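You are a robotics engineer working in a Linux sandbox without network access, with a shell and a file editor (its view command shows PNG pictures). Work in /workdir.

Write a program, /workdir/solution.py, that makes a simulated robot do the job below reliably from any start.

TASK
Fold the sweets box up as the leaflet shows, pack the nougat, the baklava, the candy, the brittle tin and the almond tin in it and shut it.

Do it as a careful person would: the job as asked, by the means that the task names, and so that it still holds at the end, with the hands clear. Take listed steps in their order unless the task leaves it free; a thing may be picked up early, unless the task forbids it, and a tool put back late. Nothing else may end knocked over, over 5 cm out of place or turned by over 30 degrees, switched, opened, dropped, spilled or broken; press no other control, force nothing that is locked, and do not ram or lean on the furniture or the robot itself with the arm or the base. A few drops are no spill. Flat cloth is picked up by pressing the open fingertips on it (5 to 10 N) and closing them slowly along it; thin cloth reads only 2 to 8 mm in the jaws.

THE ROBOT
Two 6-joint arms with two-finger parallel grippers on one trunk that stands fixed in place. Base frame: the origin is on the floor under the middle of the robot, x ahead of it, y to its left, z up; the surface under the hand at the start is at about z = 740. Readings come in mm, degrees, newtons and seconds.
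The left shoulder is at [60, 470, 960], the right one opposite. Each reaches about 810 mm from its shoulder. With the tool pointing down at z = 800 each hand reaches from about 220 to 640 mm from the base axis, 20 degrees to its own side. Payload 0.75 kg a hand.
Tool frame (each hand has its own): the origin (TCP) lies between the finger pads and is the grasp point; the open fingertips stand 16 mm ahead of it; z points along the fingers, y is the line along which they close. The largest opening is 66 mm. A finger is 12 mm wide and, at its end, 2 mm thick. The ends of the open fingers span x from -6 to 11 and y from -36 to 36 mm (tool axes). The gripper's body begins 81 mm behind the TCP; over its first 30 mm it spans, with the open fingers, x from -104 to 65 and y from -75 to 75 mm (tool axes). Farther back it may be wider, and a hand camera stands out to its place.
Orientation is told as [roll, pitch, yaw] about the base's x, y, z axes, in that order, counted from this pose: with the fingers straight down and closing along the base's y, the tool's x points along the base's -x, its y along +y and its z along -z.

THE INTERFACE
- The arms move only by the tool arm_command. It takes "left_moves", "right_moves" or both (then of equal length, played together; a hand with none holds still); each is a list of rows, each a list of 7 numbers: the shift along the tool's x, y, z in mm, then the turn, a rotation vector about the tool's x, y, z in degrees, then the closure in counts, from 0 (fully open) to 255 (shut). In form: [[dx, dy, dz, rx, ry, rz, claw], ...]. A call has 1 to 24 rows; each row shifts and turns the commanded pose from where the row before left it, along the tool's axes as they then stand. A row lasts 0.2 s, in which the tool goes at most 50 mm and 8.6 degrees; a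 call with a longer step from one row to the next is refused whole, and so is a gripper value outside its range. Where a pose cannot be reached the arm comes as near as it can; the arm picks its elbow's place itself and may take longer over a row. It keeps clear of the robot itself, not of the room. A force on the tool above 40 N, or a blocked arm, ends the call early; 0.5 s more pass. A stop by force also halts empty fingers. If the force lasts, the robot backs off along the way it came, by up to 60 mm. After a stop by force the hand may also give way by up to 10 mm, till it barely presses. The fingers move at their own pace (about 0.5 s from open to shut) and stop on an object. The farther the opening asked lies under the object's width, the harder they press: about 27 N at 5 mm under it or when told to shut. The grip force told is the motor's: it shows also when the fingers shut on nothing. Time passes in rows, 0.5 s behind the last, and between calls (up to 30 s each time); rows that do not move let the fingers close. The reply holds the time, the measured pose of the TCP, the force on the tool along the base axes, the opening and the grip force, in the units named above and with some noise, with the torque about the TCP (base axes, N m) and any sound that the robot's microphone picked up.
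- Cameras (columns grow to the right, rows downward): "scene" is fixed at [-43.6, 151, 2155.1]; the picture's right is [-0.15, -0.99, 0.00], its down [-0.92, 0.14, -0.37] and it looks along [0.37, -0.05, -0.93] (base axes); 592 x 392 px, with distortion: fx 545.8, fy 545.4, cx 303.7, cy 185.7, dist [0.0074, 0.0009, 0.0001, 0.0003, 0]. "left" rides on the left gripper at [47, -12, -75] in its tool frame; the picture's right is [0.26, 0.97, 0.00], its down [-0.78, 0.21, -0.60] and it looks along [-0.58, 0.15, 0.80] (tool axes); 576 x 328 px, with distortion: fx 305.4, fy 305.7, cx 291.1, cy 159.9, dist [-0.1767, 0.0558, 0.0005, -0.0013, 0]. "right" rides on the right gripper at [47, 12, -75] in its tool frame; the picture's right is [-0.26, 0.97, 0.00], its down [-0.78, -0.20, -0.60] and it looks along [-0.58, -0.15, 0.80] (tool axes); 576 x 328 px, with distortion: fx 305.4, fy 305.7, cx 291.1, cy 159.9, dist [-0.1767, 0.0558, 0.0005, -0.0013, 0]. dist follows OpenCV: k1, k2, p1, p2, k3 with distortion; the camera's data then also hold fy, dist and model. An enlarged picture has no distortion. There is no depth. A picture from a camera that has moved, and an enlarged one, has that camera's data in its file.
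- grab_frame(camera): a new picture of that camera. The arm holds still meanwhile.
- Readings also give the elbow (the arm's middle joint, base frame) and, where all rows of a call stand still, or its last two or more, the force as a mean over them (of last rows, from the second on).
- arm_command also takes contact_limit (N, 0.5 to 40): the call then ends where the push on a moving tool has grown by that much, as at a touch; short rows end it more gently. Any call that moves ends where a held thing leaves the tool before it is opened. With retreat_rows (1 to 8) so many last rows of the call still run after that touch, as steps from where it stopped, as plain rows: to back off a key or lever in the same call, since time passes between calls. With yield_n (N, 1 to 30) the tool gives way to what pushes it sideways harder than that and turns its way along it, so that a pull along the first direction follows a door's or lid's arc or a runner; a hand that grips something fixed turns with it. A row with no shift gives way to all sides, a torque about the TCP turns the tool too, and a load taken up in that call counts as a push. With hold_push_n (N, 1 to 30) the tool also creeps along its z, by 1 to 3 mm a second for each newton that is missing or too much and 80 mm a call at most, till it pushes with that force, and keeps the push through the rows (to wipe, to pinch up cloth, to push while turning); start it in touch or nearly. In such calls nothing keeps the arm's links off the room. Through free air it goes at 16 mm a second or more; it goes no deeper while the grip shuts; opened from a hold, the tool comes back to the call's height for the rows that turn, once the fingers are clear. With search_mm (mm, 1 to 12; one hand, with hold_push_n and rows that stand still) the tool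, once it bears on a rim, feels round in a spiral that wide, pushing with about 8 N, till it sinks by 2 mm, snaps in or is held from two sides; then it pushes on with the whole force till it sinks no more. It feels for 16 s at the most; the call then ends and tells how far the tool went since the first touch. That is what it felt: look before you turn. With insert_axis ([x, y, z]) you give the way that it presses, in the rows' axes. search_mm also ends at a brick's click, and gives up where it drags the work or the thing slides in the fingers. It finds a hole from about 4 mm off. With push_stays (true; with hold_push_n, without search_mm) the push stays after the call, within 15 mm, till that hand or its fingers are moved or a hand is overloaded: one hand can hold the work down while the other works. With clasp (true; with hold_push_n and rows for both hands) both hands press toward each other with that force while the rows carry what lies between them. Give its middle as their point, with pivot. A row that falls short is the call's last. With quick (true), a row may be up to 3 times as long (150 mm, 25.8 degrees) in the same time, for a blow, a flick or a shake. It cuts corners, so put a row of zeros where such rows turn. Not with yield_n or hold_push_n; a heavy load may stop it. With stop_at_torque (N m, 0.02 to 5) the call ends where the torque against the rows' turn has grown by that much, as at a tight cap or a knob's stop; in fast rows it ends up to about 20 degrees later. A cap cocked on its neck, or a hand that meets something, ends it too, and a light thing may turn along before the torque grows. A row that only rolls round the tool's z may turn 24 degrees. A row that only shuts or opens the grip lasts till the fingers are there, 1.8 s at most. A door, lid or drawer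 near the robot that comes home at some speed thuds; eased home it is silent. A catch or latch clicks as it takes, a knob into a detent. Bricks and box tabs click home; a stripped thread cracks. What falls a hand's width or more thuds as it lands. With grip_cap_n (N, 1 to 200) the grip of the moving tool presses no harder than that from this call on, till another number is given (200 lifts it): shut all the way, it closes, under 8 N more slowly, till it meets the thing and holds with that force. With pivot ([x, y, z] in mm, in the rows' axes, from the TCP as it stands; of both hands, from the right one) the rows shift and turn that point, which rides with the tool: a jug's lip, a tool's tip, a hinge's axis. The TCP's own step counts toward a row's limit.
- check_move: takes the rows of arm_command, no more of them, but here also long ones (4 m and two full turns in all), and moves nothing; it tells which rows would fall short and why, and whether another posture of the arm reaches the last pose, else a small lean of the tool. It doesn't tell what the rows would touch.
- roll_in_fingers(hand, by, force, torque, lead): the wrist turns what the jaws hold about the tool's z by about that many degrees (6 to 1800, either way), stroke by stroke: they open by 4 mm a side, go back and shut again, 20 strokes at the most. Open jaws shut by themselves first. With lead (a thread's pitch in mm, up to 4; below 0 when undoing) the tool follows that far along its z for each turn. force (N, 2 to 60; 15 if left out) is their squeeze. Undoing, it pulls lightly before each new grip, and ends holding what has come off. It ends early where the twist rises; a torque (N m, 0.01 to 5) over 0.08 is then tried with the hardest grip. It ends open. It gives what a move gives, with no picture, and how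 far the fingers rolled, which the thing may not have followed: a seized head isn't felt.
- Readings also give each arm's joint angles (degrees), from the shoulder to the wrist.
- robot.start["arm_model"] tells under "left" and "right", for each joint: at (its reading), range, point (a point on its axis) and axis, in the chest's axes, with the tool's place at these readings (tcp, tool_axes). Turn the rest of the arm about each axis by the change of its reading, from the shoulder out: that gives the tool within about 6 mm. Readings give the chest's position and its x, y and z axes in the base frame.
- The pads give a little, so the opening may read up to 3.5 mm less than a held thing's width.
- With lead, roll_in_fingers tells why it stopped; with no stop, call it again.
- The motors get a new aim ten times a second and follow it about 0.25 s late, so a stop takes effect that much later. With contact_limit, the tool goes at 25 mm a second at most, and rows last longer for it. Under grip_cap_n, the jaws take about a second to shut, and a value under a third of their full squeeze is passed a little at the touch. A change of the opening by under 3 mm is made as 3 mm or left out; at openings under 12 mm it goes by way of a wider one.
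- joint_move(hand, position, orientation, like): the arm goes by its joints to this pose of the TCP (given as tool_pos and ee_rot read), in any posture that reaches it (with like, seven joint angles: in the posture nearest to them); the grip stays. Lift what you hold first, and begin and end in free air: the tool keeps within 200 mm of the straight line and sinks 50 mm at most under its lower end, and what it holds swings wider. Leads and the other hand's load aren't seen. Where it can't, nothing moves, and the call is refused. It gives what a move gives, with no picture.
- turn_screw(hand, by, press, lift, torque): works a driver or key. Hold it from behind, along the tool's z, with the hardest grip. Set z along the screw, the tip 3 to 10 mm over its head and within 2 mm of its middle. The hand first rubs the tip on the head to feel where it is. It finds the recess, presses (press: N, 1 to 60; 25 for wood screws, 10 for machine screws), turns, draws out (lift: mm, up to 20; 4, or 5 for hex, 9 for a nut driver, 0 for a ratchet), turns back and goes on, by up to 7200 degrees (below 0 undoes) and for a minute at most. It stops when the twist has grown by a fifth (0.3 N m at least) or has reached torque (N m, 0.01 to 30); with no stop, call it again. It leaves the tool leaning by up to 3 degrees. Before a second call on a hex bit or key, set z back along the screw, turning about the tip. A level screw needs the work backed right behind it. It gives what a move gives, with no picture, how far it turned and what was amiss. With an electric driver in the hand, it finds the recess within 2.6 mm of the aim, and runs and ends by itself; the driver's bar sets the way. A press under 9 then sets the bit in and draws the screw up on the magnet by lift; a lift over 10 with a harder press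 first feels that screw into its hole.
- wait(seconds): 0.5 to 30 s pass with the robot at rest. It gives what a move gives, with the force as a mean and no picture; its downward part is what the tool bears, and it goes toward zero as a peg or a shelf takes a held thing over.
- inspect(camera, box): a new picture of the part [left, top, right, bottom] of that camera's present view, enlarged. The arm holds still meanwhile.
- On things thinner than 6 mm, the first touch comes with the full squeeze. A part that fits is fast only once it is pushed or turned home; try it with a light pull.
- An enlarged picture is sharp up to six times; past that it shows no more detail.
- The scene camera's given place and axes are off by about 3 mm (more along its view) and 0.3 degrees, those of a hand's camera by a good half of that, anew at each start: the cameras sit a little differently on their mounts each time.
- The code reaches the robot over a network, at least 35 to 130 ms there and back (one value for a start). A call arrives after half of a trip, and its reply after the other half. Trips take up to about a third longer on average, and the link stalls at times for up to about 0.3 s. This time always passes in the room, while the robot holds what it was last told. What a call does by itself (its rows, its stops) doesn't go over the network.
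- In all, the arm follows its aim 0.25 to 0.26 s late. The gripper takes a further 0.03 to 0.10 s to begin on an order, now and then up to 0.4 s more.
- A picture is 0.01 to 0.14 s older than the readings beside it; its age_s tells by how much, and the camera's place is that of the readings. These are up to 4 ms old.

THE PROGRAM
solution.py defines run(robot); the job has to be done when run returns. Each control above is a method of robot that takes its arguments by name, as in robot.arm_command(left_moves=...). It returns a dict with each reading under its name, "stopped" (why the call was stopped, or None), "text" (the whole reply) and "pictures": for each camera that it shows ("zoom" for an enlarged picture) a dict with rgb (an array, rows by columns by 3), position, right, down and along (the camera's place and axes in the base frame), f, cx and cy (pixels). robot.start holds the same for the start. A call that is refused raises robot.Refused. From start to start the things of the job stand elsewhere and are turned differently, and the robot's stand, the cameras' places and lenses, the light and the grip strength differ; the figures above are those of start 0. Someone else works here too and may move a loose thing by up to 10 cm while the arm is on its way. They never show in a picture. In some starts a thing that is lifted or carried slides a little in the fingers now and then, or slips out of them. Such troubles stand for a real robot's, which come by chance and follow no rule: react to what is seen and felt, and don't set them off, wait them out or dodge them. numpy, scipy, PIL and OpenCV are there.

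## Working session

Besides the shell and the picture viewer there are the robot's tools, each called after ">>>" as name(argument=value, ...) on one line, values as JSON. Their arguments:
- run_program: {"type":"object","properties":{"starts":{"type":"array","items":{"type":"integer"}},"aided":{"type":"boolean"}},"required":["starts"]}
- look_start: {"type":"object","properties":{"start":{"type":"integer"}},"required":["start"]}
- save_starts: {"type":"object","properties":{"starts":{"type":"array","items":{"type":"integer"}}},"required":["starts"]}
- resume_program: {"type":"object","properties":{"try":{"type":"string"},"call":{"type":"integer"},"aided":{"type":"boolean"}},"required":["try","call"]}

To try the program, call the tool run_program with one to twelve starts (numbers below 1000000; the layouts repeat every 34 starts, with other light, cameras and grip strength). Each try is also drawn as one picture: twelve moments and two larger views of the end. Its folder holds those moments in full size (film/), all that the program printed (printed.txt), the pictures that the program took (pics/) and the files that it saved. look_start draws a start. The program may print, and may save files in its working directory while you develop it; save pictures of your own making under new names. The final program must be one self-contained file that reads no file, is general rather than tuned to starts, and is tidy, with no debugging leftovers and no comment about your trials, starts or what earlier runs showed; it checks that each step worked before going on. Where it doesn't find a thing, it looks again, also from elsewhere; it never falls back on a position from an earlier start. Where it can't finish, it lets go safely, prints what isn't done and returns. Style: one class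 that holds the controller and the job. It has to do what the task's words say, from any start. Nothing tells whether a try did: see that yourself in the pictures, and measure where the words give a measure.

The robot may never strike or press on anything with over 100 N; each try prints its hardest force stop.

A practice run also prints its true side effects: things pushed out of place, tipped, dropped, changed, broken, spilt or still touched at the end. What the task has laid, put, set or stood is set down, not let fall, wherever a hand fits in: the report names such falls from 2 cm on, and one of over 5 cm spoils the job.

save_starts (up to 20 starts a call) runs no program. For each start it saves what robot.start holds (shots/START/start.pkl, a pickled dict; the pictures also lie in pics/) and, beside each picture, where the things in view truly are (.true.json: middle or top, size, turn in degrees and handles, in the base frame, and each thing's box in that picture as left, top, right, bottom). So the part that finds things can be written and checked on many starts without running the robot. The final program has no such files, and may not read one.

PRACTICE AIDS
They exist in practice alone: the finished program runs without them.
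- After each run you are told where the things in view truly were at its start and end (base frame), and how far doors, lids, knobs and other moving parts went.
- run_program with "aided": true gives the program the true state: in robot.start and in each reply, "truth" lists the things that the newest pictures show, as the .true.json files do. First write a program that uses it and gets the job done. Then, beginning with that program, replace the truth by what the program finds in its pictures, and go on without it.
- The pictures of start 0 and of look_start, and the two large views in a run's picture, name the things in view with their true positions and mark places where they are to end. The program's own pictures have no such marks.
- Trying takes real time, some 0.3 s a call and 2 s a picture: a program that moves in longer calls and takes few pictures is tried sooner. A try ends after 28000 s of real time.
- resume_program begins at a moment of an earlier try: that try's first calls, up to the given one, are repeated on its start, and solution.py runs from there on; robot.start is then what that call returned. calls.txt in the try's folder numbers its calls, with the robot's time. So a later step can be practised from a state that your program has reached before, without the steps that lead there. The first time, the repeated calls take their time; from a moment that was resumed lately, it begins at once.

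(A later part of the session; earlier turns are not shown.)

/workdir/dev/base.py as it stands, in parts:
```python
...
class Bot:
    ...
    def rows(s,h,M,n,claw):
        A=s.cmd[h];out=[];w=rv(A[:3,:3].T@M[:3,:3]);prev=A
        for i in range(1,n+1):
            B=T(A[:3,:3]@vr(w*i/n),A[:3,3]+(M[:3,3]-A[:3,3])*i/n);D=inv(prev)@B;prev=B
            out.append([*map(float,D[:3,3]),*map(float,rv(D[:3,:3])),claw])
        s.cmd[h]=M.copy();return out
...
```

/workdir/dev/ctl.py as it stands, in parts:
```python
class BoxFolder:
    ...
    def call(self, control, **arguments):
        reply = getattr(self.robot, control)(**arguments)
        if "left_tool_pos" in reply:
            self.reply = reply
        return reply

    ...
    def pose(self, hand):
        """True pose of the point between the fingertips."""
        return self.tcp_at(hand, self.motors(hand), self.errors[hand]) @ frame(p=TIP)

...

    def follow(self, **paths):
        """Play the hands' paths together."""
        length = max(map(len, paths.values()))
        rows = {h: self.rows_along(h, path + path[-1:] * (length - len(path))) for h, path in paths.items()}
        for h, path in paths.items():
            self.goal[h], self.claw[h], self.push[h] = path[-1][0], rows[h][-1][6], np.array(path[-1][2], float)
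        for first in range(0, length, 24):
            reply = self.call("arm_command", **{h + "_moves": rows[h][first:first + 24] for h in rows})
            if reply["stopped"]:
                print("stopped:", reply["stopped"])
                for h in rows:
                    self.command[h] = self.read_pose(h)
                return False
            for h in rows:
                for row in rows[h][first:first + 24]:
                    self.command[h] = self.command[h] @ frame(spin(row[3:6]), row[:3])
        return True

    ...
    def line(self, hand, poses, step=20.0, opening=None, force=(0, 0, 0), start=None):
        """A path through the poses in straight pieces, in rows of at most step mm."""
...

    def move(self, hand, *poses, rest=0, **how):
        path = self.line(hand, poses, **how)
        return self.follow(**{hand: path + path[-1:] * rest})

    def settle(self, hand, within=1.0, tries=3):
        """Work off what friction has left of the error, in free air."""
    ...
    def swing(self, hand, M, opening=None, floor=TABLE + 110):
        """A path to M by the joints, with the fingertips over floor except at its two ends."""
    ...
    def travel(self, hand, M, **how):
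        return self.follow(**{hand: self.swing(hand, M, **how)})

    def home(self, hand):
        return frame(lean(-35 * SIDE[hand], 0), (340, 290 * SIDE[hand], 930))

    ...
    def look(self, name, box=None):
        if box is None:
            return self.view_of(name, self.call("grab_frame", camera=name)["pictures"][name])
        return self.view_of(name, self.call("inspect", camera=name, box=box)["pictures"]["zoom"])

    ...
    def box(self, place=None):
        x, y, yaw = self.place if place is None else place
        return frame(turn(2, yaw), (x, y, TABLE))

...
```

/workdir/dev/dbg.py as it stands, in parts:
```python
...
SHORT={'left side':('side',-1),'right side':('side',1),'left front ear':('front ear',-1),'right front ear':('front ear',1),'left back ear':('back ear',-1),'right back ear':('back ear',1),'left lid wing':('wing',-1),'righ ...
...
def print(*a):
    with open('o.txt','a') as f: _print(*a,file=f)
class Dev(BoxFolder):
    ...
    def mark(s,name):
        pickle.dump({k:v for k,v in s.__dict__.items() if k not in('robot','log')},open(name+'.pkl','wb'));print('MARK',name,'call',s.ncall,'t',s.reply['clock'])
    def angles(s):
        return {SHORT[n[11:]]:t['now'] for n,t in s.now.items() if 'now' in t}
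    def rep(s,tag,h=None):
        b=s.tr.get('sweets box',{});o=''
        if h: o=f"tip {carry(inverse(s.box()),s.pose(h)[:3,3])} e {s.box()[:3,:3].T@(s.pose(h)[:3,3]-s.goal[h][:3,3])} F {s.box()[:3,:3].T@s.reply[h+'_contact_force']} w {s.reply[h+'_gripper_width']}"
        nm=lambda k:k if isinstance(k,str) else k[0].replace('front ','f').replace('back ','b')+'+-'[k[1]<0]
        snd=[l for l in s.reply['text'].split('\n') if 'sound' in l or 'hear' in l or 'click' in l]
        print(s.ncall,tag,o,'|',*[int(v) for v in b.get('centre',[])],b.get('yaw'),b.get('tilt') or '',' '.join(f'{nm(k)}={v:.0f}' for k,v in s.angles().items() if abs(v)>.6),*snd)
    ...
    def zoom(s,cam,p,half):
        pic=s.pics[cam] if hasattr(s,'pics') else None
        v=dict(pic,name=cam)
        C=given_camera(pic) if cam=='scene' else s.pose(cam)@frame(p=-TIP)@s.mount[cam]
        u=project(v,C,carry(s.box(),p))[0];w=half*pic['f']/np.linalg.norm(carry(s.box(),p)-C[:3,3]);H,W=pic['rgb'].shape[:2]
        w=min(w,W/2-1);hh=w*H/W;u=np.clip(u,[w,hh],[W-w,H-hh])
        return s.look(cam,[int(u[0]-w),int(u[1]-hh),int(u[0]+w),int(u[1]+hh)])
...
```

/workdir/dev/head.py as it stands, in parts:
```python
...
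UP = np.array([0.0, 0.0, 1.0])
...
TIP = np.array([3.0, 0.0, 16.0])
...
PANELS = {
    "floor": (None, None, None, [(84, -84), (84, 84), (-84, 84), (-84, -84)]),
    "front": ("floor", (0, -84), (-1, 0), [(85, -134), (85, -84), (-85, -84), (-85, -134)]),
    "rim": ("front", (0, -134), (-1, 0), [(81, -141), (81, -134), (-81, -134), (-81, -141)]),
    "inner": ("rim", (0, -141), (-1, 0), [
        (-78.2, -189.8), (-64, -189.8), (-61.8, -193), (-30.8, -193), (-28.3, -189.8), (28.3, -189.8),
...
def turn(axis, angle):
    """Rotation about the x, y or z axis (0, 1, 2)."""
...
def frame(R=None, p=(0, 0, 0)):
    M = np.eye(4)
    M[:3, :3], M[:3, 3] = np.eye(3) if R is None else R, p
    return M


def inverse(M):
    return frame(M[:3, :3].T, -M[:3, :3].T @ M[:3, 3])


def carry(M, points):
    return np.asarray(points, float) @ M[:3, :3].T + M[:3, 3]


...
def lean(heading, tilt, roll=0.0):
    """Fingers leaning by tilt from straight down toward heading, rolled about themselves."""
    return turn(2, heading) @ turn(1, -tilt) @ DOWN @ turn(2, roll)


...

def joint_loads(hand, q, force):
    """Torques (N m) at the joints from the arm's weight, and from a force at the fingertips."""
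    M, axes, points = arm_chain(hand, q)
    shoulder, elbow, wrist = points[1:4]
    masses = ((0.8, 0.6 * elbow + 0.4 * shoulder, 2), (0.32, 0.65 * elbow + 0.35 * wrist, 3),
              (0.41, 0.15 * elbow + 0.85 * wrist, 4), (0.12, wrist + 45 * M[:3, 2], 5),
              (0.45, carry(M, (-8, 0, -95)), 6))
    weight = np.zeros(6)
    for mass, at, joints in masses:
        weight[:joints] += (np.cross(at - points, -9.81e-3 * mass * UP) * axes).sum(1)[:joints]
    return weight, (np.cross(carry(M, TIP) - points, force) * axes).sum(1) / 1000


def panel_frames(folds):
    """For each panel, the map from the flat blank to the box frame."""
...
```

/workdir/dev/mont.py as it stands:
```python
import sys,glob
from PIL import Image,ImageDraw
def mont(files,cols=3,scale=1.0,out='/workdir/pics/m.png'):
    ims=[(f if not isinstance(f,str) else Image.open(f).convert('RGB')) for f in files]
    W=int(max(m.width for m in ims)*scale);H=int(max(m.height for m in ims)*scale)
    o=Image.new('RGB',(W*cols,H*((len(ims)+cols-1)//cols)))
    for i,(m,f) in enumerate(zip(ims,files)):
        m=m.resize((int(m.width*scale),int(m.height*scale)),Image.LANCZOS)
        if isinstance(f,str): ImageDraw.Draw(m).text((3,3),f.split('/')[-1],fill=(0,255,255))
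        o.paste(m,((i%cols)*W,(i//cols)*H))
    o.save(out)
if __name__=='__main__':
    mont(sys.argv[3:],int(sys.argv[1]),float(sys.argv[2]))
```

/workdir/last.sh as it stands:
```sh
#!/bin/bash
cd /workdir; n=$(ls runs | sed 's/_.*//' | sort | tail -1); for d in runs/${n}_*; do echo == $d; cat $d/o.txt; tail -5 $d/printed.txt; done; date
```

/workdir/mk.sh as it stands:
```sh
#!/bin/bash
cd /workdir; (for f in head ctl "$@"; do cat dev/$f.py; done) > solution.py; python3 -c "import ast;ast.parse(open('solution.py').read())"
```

View /workdir/pics/m.png

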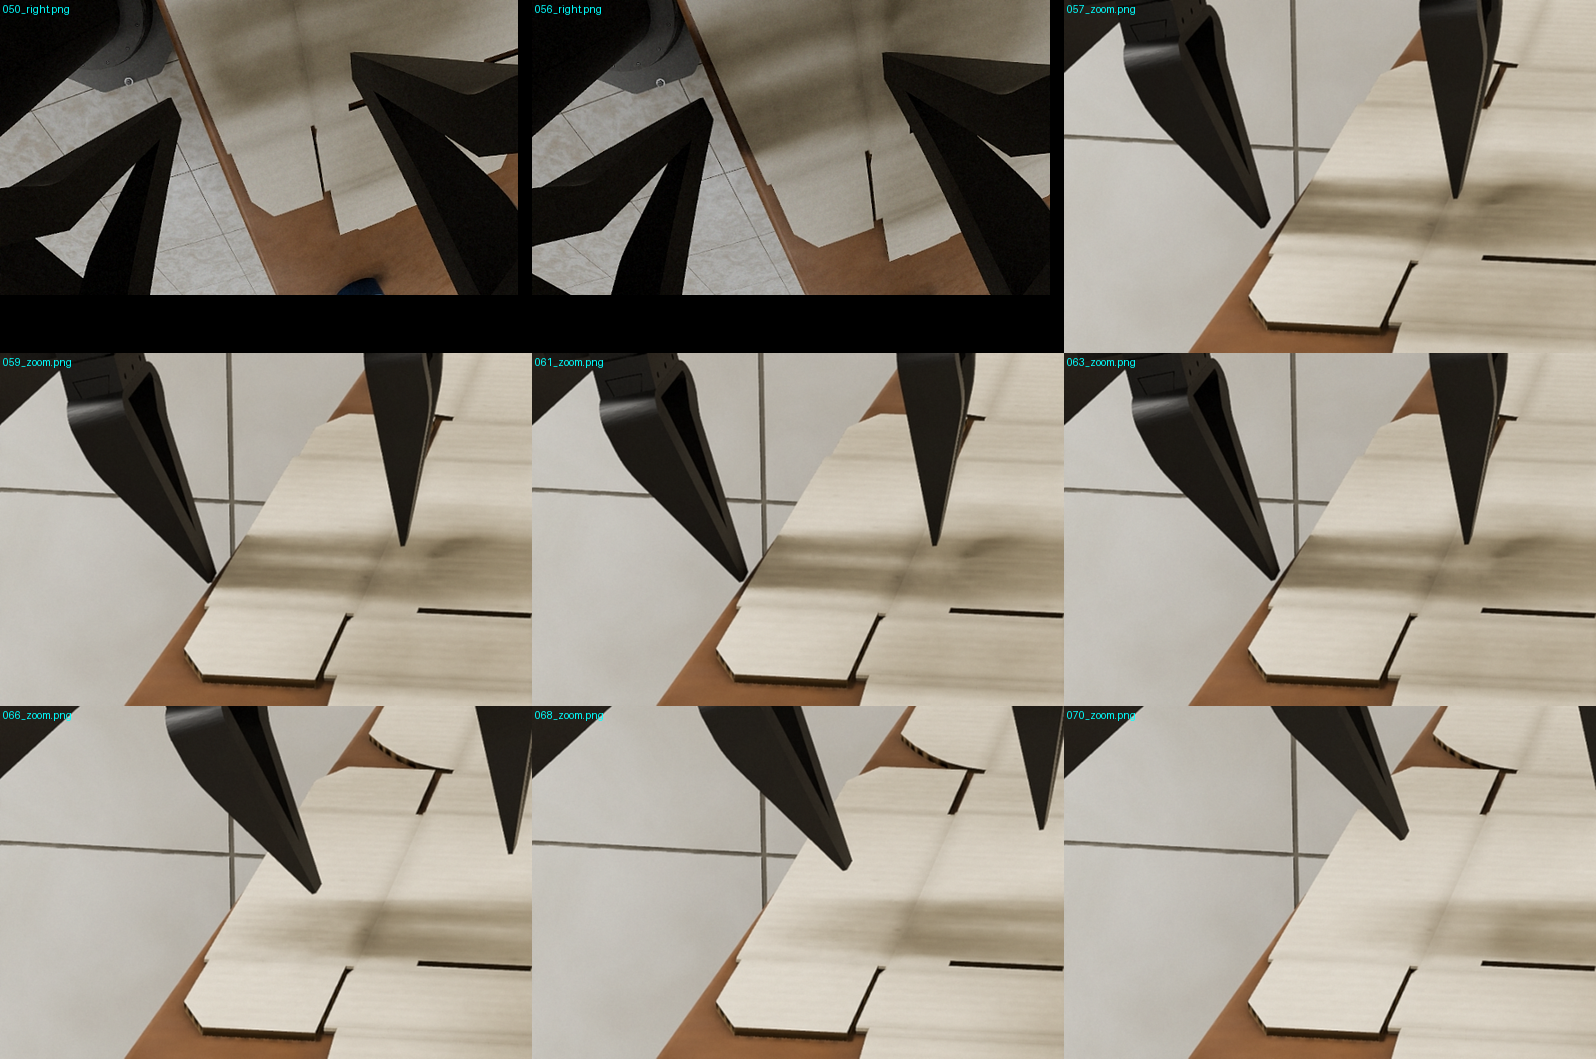

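```bash
cd /workdir; cat >> dev/dbg.py <<'E'
def truth_place(s):
    loc={'sweets box':(0,0)}
    F=panel_frames(s.angles());A=[(0,0)];Bp=[s.now['sweets box']['centre'][:2]]
    for n,t in s.now.items():
        if 'pivot' in t:
            k=SHORT[n[11:]]
            if PANELS[k][0]=='floor': A.append(PANELS[k][1]);Bp.append(t['pivot'][:2])
    A=np.array(A,float);Bp=np.array(Bp);yaw=s.now['sweets box']['yaw']
    s.place=np.r_[(Bp-A@turn(2,yaw)[:2,:2].T).mean(0),yaw]
E
cat > dev/e1.py <<'E'
STATE='010_start11/cal.pkl'
def exp(s):
    s.pics=pickle.load(open('/workdir/shots/11/start.pkl','rb'))['pictures']
    P=lambda R,*p:s.box()@frame(R,p)
    R=lean(-60,20)
    s.travel('left',P(R,0,60,20));s.settle('left')
    s.move('left',P(R,0,60,5),step=4);s.move('left',P(R,0,60,5),force=(0,0,-6),rest=1);s.rep('Lpress','left')
    s.move('left',P(R,30,60,5),force=(2,0,-6),step=4,rest=1);s.rep('Ldrag','left')
    s.move('left',s.goal['left'],force=(0,0,-12),step=4,rest=1);s.look('scene');s.rep('Lpress','left')
    truth_place(s);print(s.place);B=s.box();s.mark('held')
    R=lean(0,12,90)
    F=lambda x,y,z:P(R,x,y,z)@frame(p=(0,33*np.sign(R[0,1]),0))
    s.travel('right',F(-140,-50,20));s.settle('right');s.rep('R above','right')
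    f=lambda:carry(inverse(B)@s.pose('right'),(0,-33*np.sign(R[0,1]),0))
    s.move('right',F(-140,-50,1),step=3);s.rep(f'R {f()}','right')
    s.move('right',F(-140,-50,0),force=(0,0,-2),rest=1);s.rep(f'Rp {f()}','right')
    s.zoom('scene',(-120,-40,20),70);s.mark('down')
    s.move('right',F(-134,-50,0.5),force=(3,0,0),step=2,rest=1);s.rep(f'Rin {f()}','right')
    s.zoom('scene',(-120,-40,20),70)
    for a in (5,10,20,30,45):
        s.move('right',F(-84-50*np.cos(np.radians(a)),-50,50*np.sin(np.radians(a))),force=(3,0,0),step=2);s.zoom('scene',(-120,-40,20),70);s.rep(f'a{a} {f()}','right')
E
./mk.sh dbg e1
```

```text
(no output)
```

>>> resume_program(try="010_start11", call=30, aided=true)

```text
start 11: the program ran to its end; ended at 77 s after 28 calls; force stops 0; side effects: gift box is still touched; picture: runs/011_start11/film.png
truly, at the start (base frame, mm): sweets box middle [406.0, 5.0, 741.0], turned 2.0 degrees; nougat middle [379.0, 410.0, 750.0], turned -50.0 degrees; sweets box inside top [406.0, 7.0, 743.0], turned 2.0 degrees; baklava middle [578.0, 377.0, 750.0], turned 137.0 degrees; candy middle [650.0, 348.0, 750.0], turned -89.0 degrees; brittle tin middle [679.0, -324.0, 750.0], turned 46.0 degrees; almond tin middle [353.0, -310.0, 750.0], turned 44.0 degrees; sweets box left front ear middle [301.0, -109.0, 741.0], turned to -0.0 degrees (shut 90.0, open 0.0); sweets box front wall middle [410.0, -104.0, 741.0], turned to -0.0 degrees (shut 90.0, open 0.0); sweets box left side middle [297.0, 1.0, 741.0], turned to 0.0 degrees (shut 90.0, open 0.0); sweets box wall top middle [411.0, -132.0, 741.0], turned to -0.0 degrees (shut 90.0, open 0.0); sweets box inner wall middle [412.0, -160.0, 741.0], turned to -0.0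 degrees (shut 90.0, open 0.0); sweets box right front ear middle [519.0, -101.0, 741.0], turned to -0.0 degrees (shut 90.0, open 0.0); sweets box left back ear middle [293.0, 110.0, 741.0], turned to 0.0 degrees (shut 90.0, open 0.0); sweets box right side middle [515.0, 9.0, 741.0], turned to 0.0 degrees (shut 90.0, open 0.0); sweets box back wall middle [402.0, 114.0, 741.0], turned to -0.0 degrees (shut 90.0, open 0.0)
truly, at the end (base frame, mm): sweets box middle [438.0, 8.0, 741.0], turned 4.0 degrees; nougat middle [379.0, 410.0, 750.0], turned -50.0 degrees; sweets box inside top [438.0, 9.0, 743.0], turned 4.0 degrees; baklava middle [578.0, 377.0, 750.0], turned 137.0 degrees; candy middle [650.0, 348.0, 750.0], turned -89.0 degrees; brittle tin middle [679.0, -324.0, 750.0], turned 46.0 degrees; almond tin middle [353.0, -310.0, 750.0], turned 44.0 degrees; sweets box back wall middle [430.0, 117.0, 741.0], turned to 0.1 degrees (shut 90.0, open 0.0); sweets box left front ear middle [338.0, -110.0, 742.0], turned to 0.0 degrees (shut 90.0, open 0.0); sweets box left side middle [329.0, -1.0, 742.0], turned to 0.8 degrees (shut 90.0, open 0.0); sweets box front wall middle [447.0, -101.0, 742.0], turned to 0.1 degrees (shut 90.0, open 0.0); sweets box right back ear middle [538.0, 125.0, 742.0], turned to 0.2 degrees (shut 90.0, open 0.0); sweets box left back ear middle [321.0, 108.0, 742.0], turned to 0.1 degrees (shut 90.0, open 0.0); sweets box wall top middle [449.0, -129.0, 742.0], turned to 0.0 degrees (shut 90.0, open 0.0); sweets box right side middle [547.0, 16.0, 742.0], turned to 0.2 degrees (shut 90.0, open 0.0); sweets box inner wall middle [451.0, -157.0, 742.0], turned to 0.0 degrees (shut 90.0, open 0.0)
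truly, parts that move: sweets box left front ear turns from 90 (shut) to 0 (open) degrees: -0 at the start, -0 to -0 on the way, 0 at the end; sweets box front wall turns from 90 (shut) to 0 (open) degrees: -0 at the start, -0 to 0.1 on the way, 0.1 at the end; sweets box left side turns from 90 (shut) to 0 (open) degrees: 0 at the start, 0 to 4 on the way, 0.8 at the end; sweets box wall top turns from 90 (shut) to 0 (open) degrees: -0 at the start, -0 to -0 on the way, 0 at the end; sweets box inner wall turns from 90 (shut) to 0 (open) degrees: -0 at the start, -0 to -0 on the way, 0 at the end; sweets box right front ear turns from 90 (shut) to 0 (open) degrees: -0 at the start, -0 to -0 on the way, -0 at the end; sweets box left back ear turns from 90 (shut) to 0 (open) degrees: 0 at the start, 0 to 0.1 on the way, 0.1 at the end; sweets box right side turns from 90 (shut) to 0 (open) degrees: 0 at the start, 0 to 0.2 on the way, 0.2 at the end
```

```bash
cd /workdir; ./last.sh; d=$(ls -d runs/* | tail -1); python3 dev/mont.py 4 0.7 $(ls $d/pics/*.png | tail -8)
```

```text
== runs/011_start11
36 Lpress tip [-1.  60.1  5.4] e [-1.   0.1  0.4] F [-2.6  1.2  9.2] w 65.9 | 406 5 741 2.0  
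37 Ldrag tip [28.8 59.9  5.7] e [-1.2 -0.1  0.7] F [-5.8  1.9  9.2] w 65.9 | 435 5 741 3.0  
39 Lpress tip [28.8 60.1  5.6] e [-1.2  0.1  0.6] F [-0.9 -0.3 14.7] w 65.9 | 435 5 741 3.0  
[434.8   5.2   3. ]
MARK held call 39 t 56.9
43 R above tip [-107.2  -50.1   25.9] e [ 0.5 -0.1 -0.9] F [-2.  -3.8  0.8] w 65.9 | 435 5 741 3.0  
44 R [-140.2  -49.9    1.1] tip [-107.9  -49.8    7.9] e [-0.1  0.2  0. ] F [-2.1 -4.5  3.7] w 65.9 | 435 5 741 3.0  
45 Rp [-140.3  -49.8    1. ] tip [-108.   -49.8    7.8] e [-0.2  0.2  0.9] F [-0.5 -1.6 11.1] w 65.7 | 435 5 741 3.0  
MARK down call 46 t 66.9
47 Rin [-131.6  -50.9    1.3] tip [-99.5 -50.1   8.7] e [ 2.2 -0.1  1.3] F [-9.3 -5.4  6.1] w 65.9 | 435 6 741 3.0  
50 a5 [-129.6  -51.6    2.1] tip [-97.5 -50.8   9.5] e [ 4.1 -0.8 -1.7] F [-4.5  0.5 -1.9] w 65.9 | 437 7 741 4.0  side-=1
52 a10 [-127.8  -52.7    4.9] tip [-95.7 -51.9  12.3] e [ 5.3 -1.9 -3.3] F [-5.4  1.5 -4. ] w 65.9 | 438 8 741 4.0  side-=4
54 a20 [-111.2  -57.4   17.1] tip [-79.2 -57.4  25. ] e [19.5 -7.4  1. ] F [-1.3  0.4 -2.2] w 65.9 | 438 8 741 4.0  side-=1
56 a30 [-109.5  -57.5   24.9] tip [-77.5 -57.4  32.8] e [17.5 -7.4  1. ] F [ 0.4 -0.5 -2.8] w 65.9 | 438 8 741 4.0  side-=1
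58 a45 [-101.1  -58.7   35.6] tip [-69.1 -58.6  43.6] e [18.  -8.6  1.3] F [-0.6  0.1 -1.9] w 65.9 | 438 8 741 4.0  side-=1
MARK end call 58 t 76.4
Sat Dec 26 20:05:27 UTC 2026
```

View /workdir/pics/m.png

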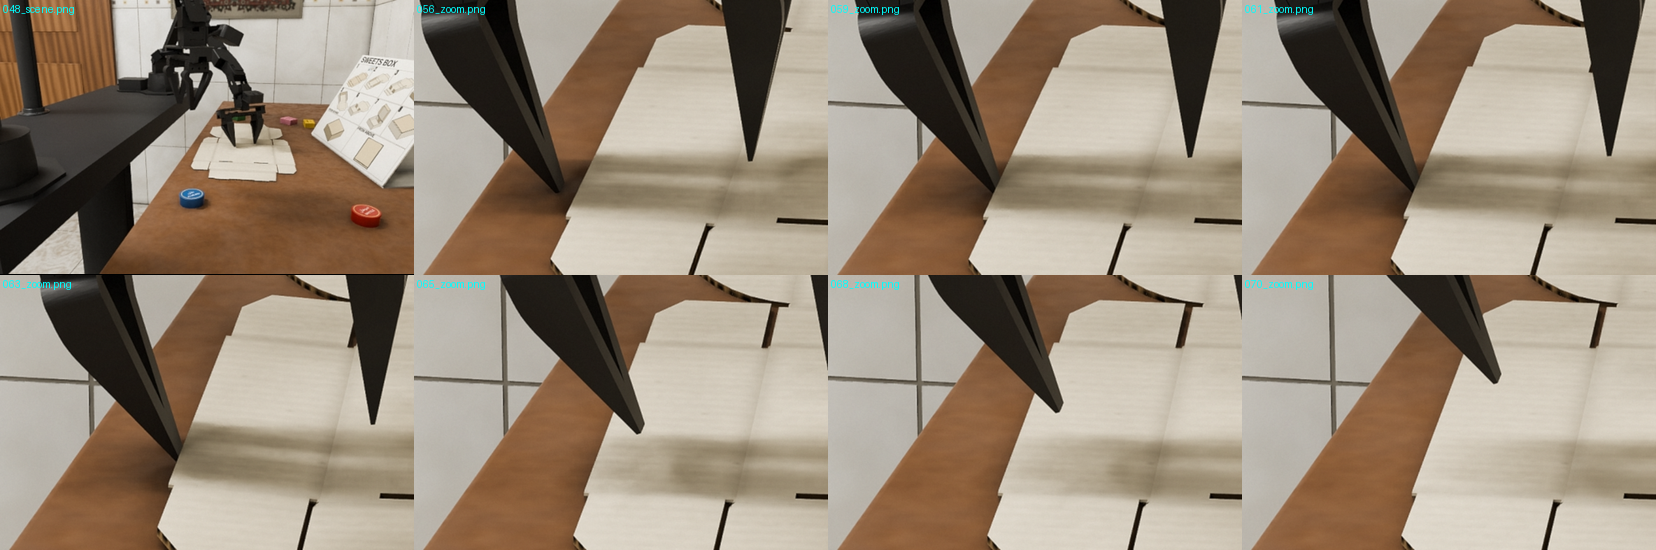

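```bash
cd /workdir; python3 - <<'E'
import re
s=open('dev/head.py').read()
s=s.replace('''def joint_loads(hand, q, force):
    """Torques (N m) at the joints from the arm's weight, and from a force at the fingertips."""''','''def joint_loads(hand, q, force):
    """Torques (N m) at the joints from the arm's weight, and from a force (x, y, z[, aside]) at the fingertips."""''')
s=s.replace('''    return weight, (np.cross(carry(M, TIP) - points, force) * axes).sum(1) / 1000''','''    at = carry(M, TIP + (0, sum(force[3:]), 0))
    return weight, (np.cross(at - points, force[:3]) * axes).sum(1) / 1000''')
open('dev/head.py','w').write(s)
s=open('dev/ctl.py').read()
s=s.replace("def follow(self, **paths):","def follow(self, grip=None, **paths):")
s=s.replace('''**{h + "_moves": rows[h][first:first + 24] for h in rows})''','''**{h + "_moves": rows[h][first:first + 24] for h in rows},
                              **({"grip_cap_n": grip} if grip else {}))''')
s=s.replace('''    def move(self, hand, *poses, rest=0, **how):
        path = self.line(hand, poses, **how)
        return self.follow(**{hand: path + path[-1:] * rest})''','''    def move(self, hand, *poses, rest=0, grip=None, **how):
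        path = self.line(hand, poses or [self.goal[hand]], **how)
        return self.follow(grip, **{hand: path + path[-1:] * rest})''')
open('dev/ctl.py','w').write(s)
E
cat > dev/e1.py <<'E'
STATE='011_start11/held.pkl'
def exp(s):
    B=s.box();P=lambda R,*p:s.box()@frame(R,p)
    s.move('left',frame(p=30*UP)@s.goal['left'])
    s.follow(left=s.swing('left',s.home('left')))
    h='right'
    def F(x,z,tau,w=66): # inner finger at x,z
        R=lean(0,tau,90);return P(R,x,-30,z)@frame(p=(0,-w/2*np.sign(R[0,1]),0))
    sg=np.sign(lean(0,0,90)[0,1])
    f=lambda:np.r_[[carry(inverse(B)@s.pose(h),(0,k*s.reply[h+'_gripper_width']/2*sg,0))[[0,2]] for k in(-1,1)]].ravel()
    s.travel(h,F(-75,20,2.5));s.settle(h)
    s.move(h,F(-75,4,2.5),step=3);s.rep(f'R {f()}',h)
    s.move(h,F(-75,3.5,2.5),force=(0,0,-3,33*sg));s.rep(f'R {f()}',h)
    s.move(h,F(-75,3.5,2.5,59),force=(0,0,-10,30*sg),opening=40,grip=8,rest=5);s.rep(f'R {f()} {s.reply[h+"_finger_force"]}',h)
    s.zoom('scene',(-110,-30,20),70)
    for a in (5,10,20,30,40):
        s.move(h,F(-75,3.5,2.5-a,59),force=(0,0,-10,30*sg),step=3);s.zoom('scene',(-110,-30,20),70);s.rep(f'a{a} {f()} {s.reply[h+"_finger_force"]}',h)
    s.move(h,F(-75,6,2.5-a,66),opening=66,rest=3,grip=200);s.zoom('scene',(-110,-30,20),70);s.rep(f'open {f()}',h)
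    s.call('wait',seconds=3);s.rep(f'wait {f()}',h)
E
./mk.sh dbg e1
```

```text
(no output)
```

>>> resume_program(try="011_start11", call=39, aided=true)

```text
start 11: the program ran to its end; ended at 85 s after 23 calls; force stops 0; side effects: gift box is still touched; picture: runs/012_start11/film.png
truly, at the start (base frame, mm): sweets box middle [406.0, 5.0, 741.0], turned 2.0 degrees; nougat middle [379.0, 410.0, 750.0], turned -50.0 degrees; sweets box inside top [406.0, 7.0, 743.0], turned 2.0 degrees; baklava middle [578.0, 377.0, 750.0], turned 137.0 degrees; candy middle [650.0, 348.0, 750.0], turned -89.0 degrees; brittle tin middle [679.0, -324.0, 750.0], turned 46.0 degrees; almond tin middle [353.0, -310.0, 750.0], turned 44.0 degrees; sweets box left front ear middle [301.0, -109.0, 741.0], turned to -0.0 degrees (shut 90.0, open 0.0); sweets box front wall middle [410.0, -104.0, 741.0], turned to -0.0 degrees (shut 90.0, open 0.0); sweets box left side middle [297.0, 1.0, 741.0], turned to 0.0 degrees (shut 90.0, open 0.0); sweets box wall top middle [411.0, -132.0, 741.0], turned to -0.0 degrees (shut 90.0, open 0.0); sweets box inner wall middle [412.0, -160.0, 741.0], turned to -0.0 degrees (shut 90.0, open 0.0); sweets box right front ear middle [519.0, -101.0, 741.0], turned to -0.0 degrees (shut 90.0, open 0.0); sweets box left back ear middle [293.0, 110.0, 741.0], turned to 0.0 degrees (shut 90.0, open 0.0); sweets box right side middle [515.0, 9.0, 741.0], turned to 0.0 degrees (shut 90.0, open 0.0); sweets box back wall middle [402.0, 114.0, 741.0], turned to -0.0 degrees (shut 90.0, open 0.0)
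truly, at the end (base frame, mm): sweets box middle [433.0, 5.0, 741.0], turned 2.0 degrees; nougat middle [379.0, 410.0, 750.0], turned -50.0 degrees; sweets box inside top [433.0, 7.0, 743.0], turned 2.0 degrees; baklava middle [578.0, 377.0, 750.0], turned 137.0 degrees; candy middle [650.0, 348.0, 750.0], turned -89.0 degrees; brittle tin middle [679.0, -324.0, 750.0], turned 46.0 degrees; almond tin middle [353.0, -310.0, 750.0], turned 44.0 degrees; sweets box left side middle [324.0, 1.0, 742.0], turned to 0.4 degrees (shut 90.0, open 0.0); sweets box left front ear middle [329.0, -109.0, 742.0], turned to 0.2 degrees (shut 90.0, open 0.0); sweets box front wall middle [438.0, -104.0, 742.0], turned to 0.2 degrees (shut 90.0, open 0.0); sweets box wall top middle [439.0, -132.0, 742.0], turned to -0.0 degrees (shut 90.0, open 0.0); sweets box left back ear middle [319.0, 109.0, 742.0], turned to 0.3 degrees (shut 90.0, open 0.0); sweets box inner wall middle [440.0, -160.0, 742.0], turned to 0.0 degrees (shut 90.0, open 0.0); sweets box back wall middle [428.0, 115.0, 741.0], turned to 0.0 degrees (shut 90.0, open 0.0); sweets box right side middle [542.0, 10.0, 742.0], turned to 0.2 degrees (shut 90.0, open 0.0); sweets box left lid wing middle [325.0, 218.0, 742.0], turned to 0.1 degrees (shut 90.0, open 0.0)
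truly, parts that move: sweets box left front ear turns from 90 (shut) to 0 (open) degrees: -0 at the start, -0 to 0.2 on the way, 0.2 at the end; sweets box front wall turns from 90 (shut) to 0 (open) degrees: -0 at the start, -0 to 0.2 on the way, 0.2 at the end; sweets box left side turns from 90 (shut) to 0 (open) degrees: 0 at the start, 0 to 11.7 on the way, 0.4 at the end; sweets box wall top turns from 90 (shut) to 0 (open) degrees: -0 at the start, -0 to -0 on the way, -0 at the end; sweets box inner wall turns from 90 (shut) to 0 (open) degrees: -0 at the start, -0 to -0 on the way, 0 at the end; sweets box right front ear turns from 90 (shut) to 0 (open) degrees: -0 at the start, -0 to -0 on the way, 0 at the end; sweets box left back ear turns from 90 (shut) to 0 (open) degrees: 0 at the start, 0 to 0.3 on the way, 0.3 at the end; sweets box right side turns from 90 (shut) to 0 (open) degrees: 0 at the start, 0 to 0.2 on the way, 0.2 at the end
```

```bash
cd /workdir; ./last.sh; cat runs/011_start11/calls.txt | sed -n '28,42p' | tr '\n' ';'; d=$(ls -d runs/* | tail -1); python3 dev/mont.py 4 0.7 $(ls $d/pics/*.png | tail -7)
```

```text
== runs/012_start11
46 R [-140.     1.2  -74.1    3.9] tip [-107.1  -32.2    2.6] e [ 0.9 -2.2  0. ] F [-1.1 -1.9  1.4] w 65.9 | 433 6 741 2.0  
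47 R [-140.     1.1  -74.3    3.8] tip [-107.1  -32.2    2.4] e [ 0.8 -2.2  0.4] F [4.6 3.2 1.4] w 65.7 | 433 6 741 2.0  
48 R [-136.2    1.5  -77.4    3.3] 5.4 tip [-106.8  -31.8    2.4] e [-2.3 -1.8  0.2] F [-4.6 -7.1 15.3] w 58.8 | 431 6 741 2.0  
51 a5 [-135.7    6.4  -77.     3.6] 5.4 tip [-106.4  -31.9    5. ] e [-1.9 -1.9  0.2] F [-4.4 -6.5 15.1] w 58.8 | 431 6 741 2.0  side-=6
53 a10 [-135.2   11.4  -77.3    3.6] 9.2 tip [-106.3  -31.7    7.5] e [-2.  -1.7  0.2] F [-5.9 -5.8 14.3] w 58.4 | 431 6 741 2.0  side-=12
55 a20 [-120.2   16.   -79.5    4.1] 0.1 tip [-99.8 -32.7  10. ] e [ 3.3 -2.7 -2.3] F [-2.  -1.8  9.9] w 42.4 | 430 6 741 2.0  
57 a30 [-115.5   20.8  -80.1    4.3] 0.1 tip [-97.8 -33.2  12.5] e [ 3.3 -3.2 -4.6] F [-3.  -0.2  8.5] w 39.1 | 429 5 741 2.0  
59 a40 [-113.2   24.7  -80.1    4.3] 0.0 tip [-96.7 -33.8  14.5] e [ 1.7 -3.8 -7. ] F [-3.6 -0.4  9. ] w 38.9 | 429 4 741 2.0  
61 open [-129.3   42.9  -75.6    5. ] tip [-102.5  -33.4   23.9] e [-1.3 -3.4 -2.1] F [7.  6.  2.7] w 65.7 | 433 6 741 2.0  
62 wait [-129.5   43.1  -75.9    5.2] tip [-102.7  -33.6   24.2] e [-1.6 -3.6 -1.9] F [5.2 4.9 0.8] w 65.7 | 433 5 741 2.0  
MARK end call 62 t 84.8
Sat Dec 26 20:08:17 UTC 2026
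28 42.5 s arm_command;29 42.6 s grab_frame;30 46.2 s arm_command;31 48.8 s arm_command;32 49.5 s arm_command;33 50.4 s arm_command;34 51.1 s arm_command;35 52.5 s arm_command;36 53.5 s arm_command;37 55.9 s arm_command;38 56.9 s arm_command;39 57.0 s grab_frame;40 61.5 s arm_command;41 62.3 s arm_command;42 63.1 s arm_command;
```

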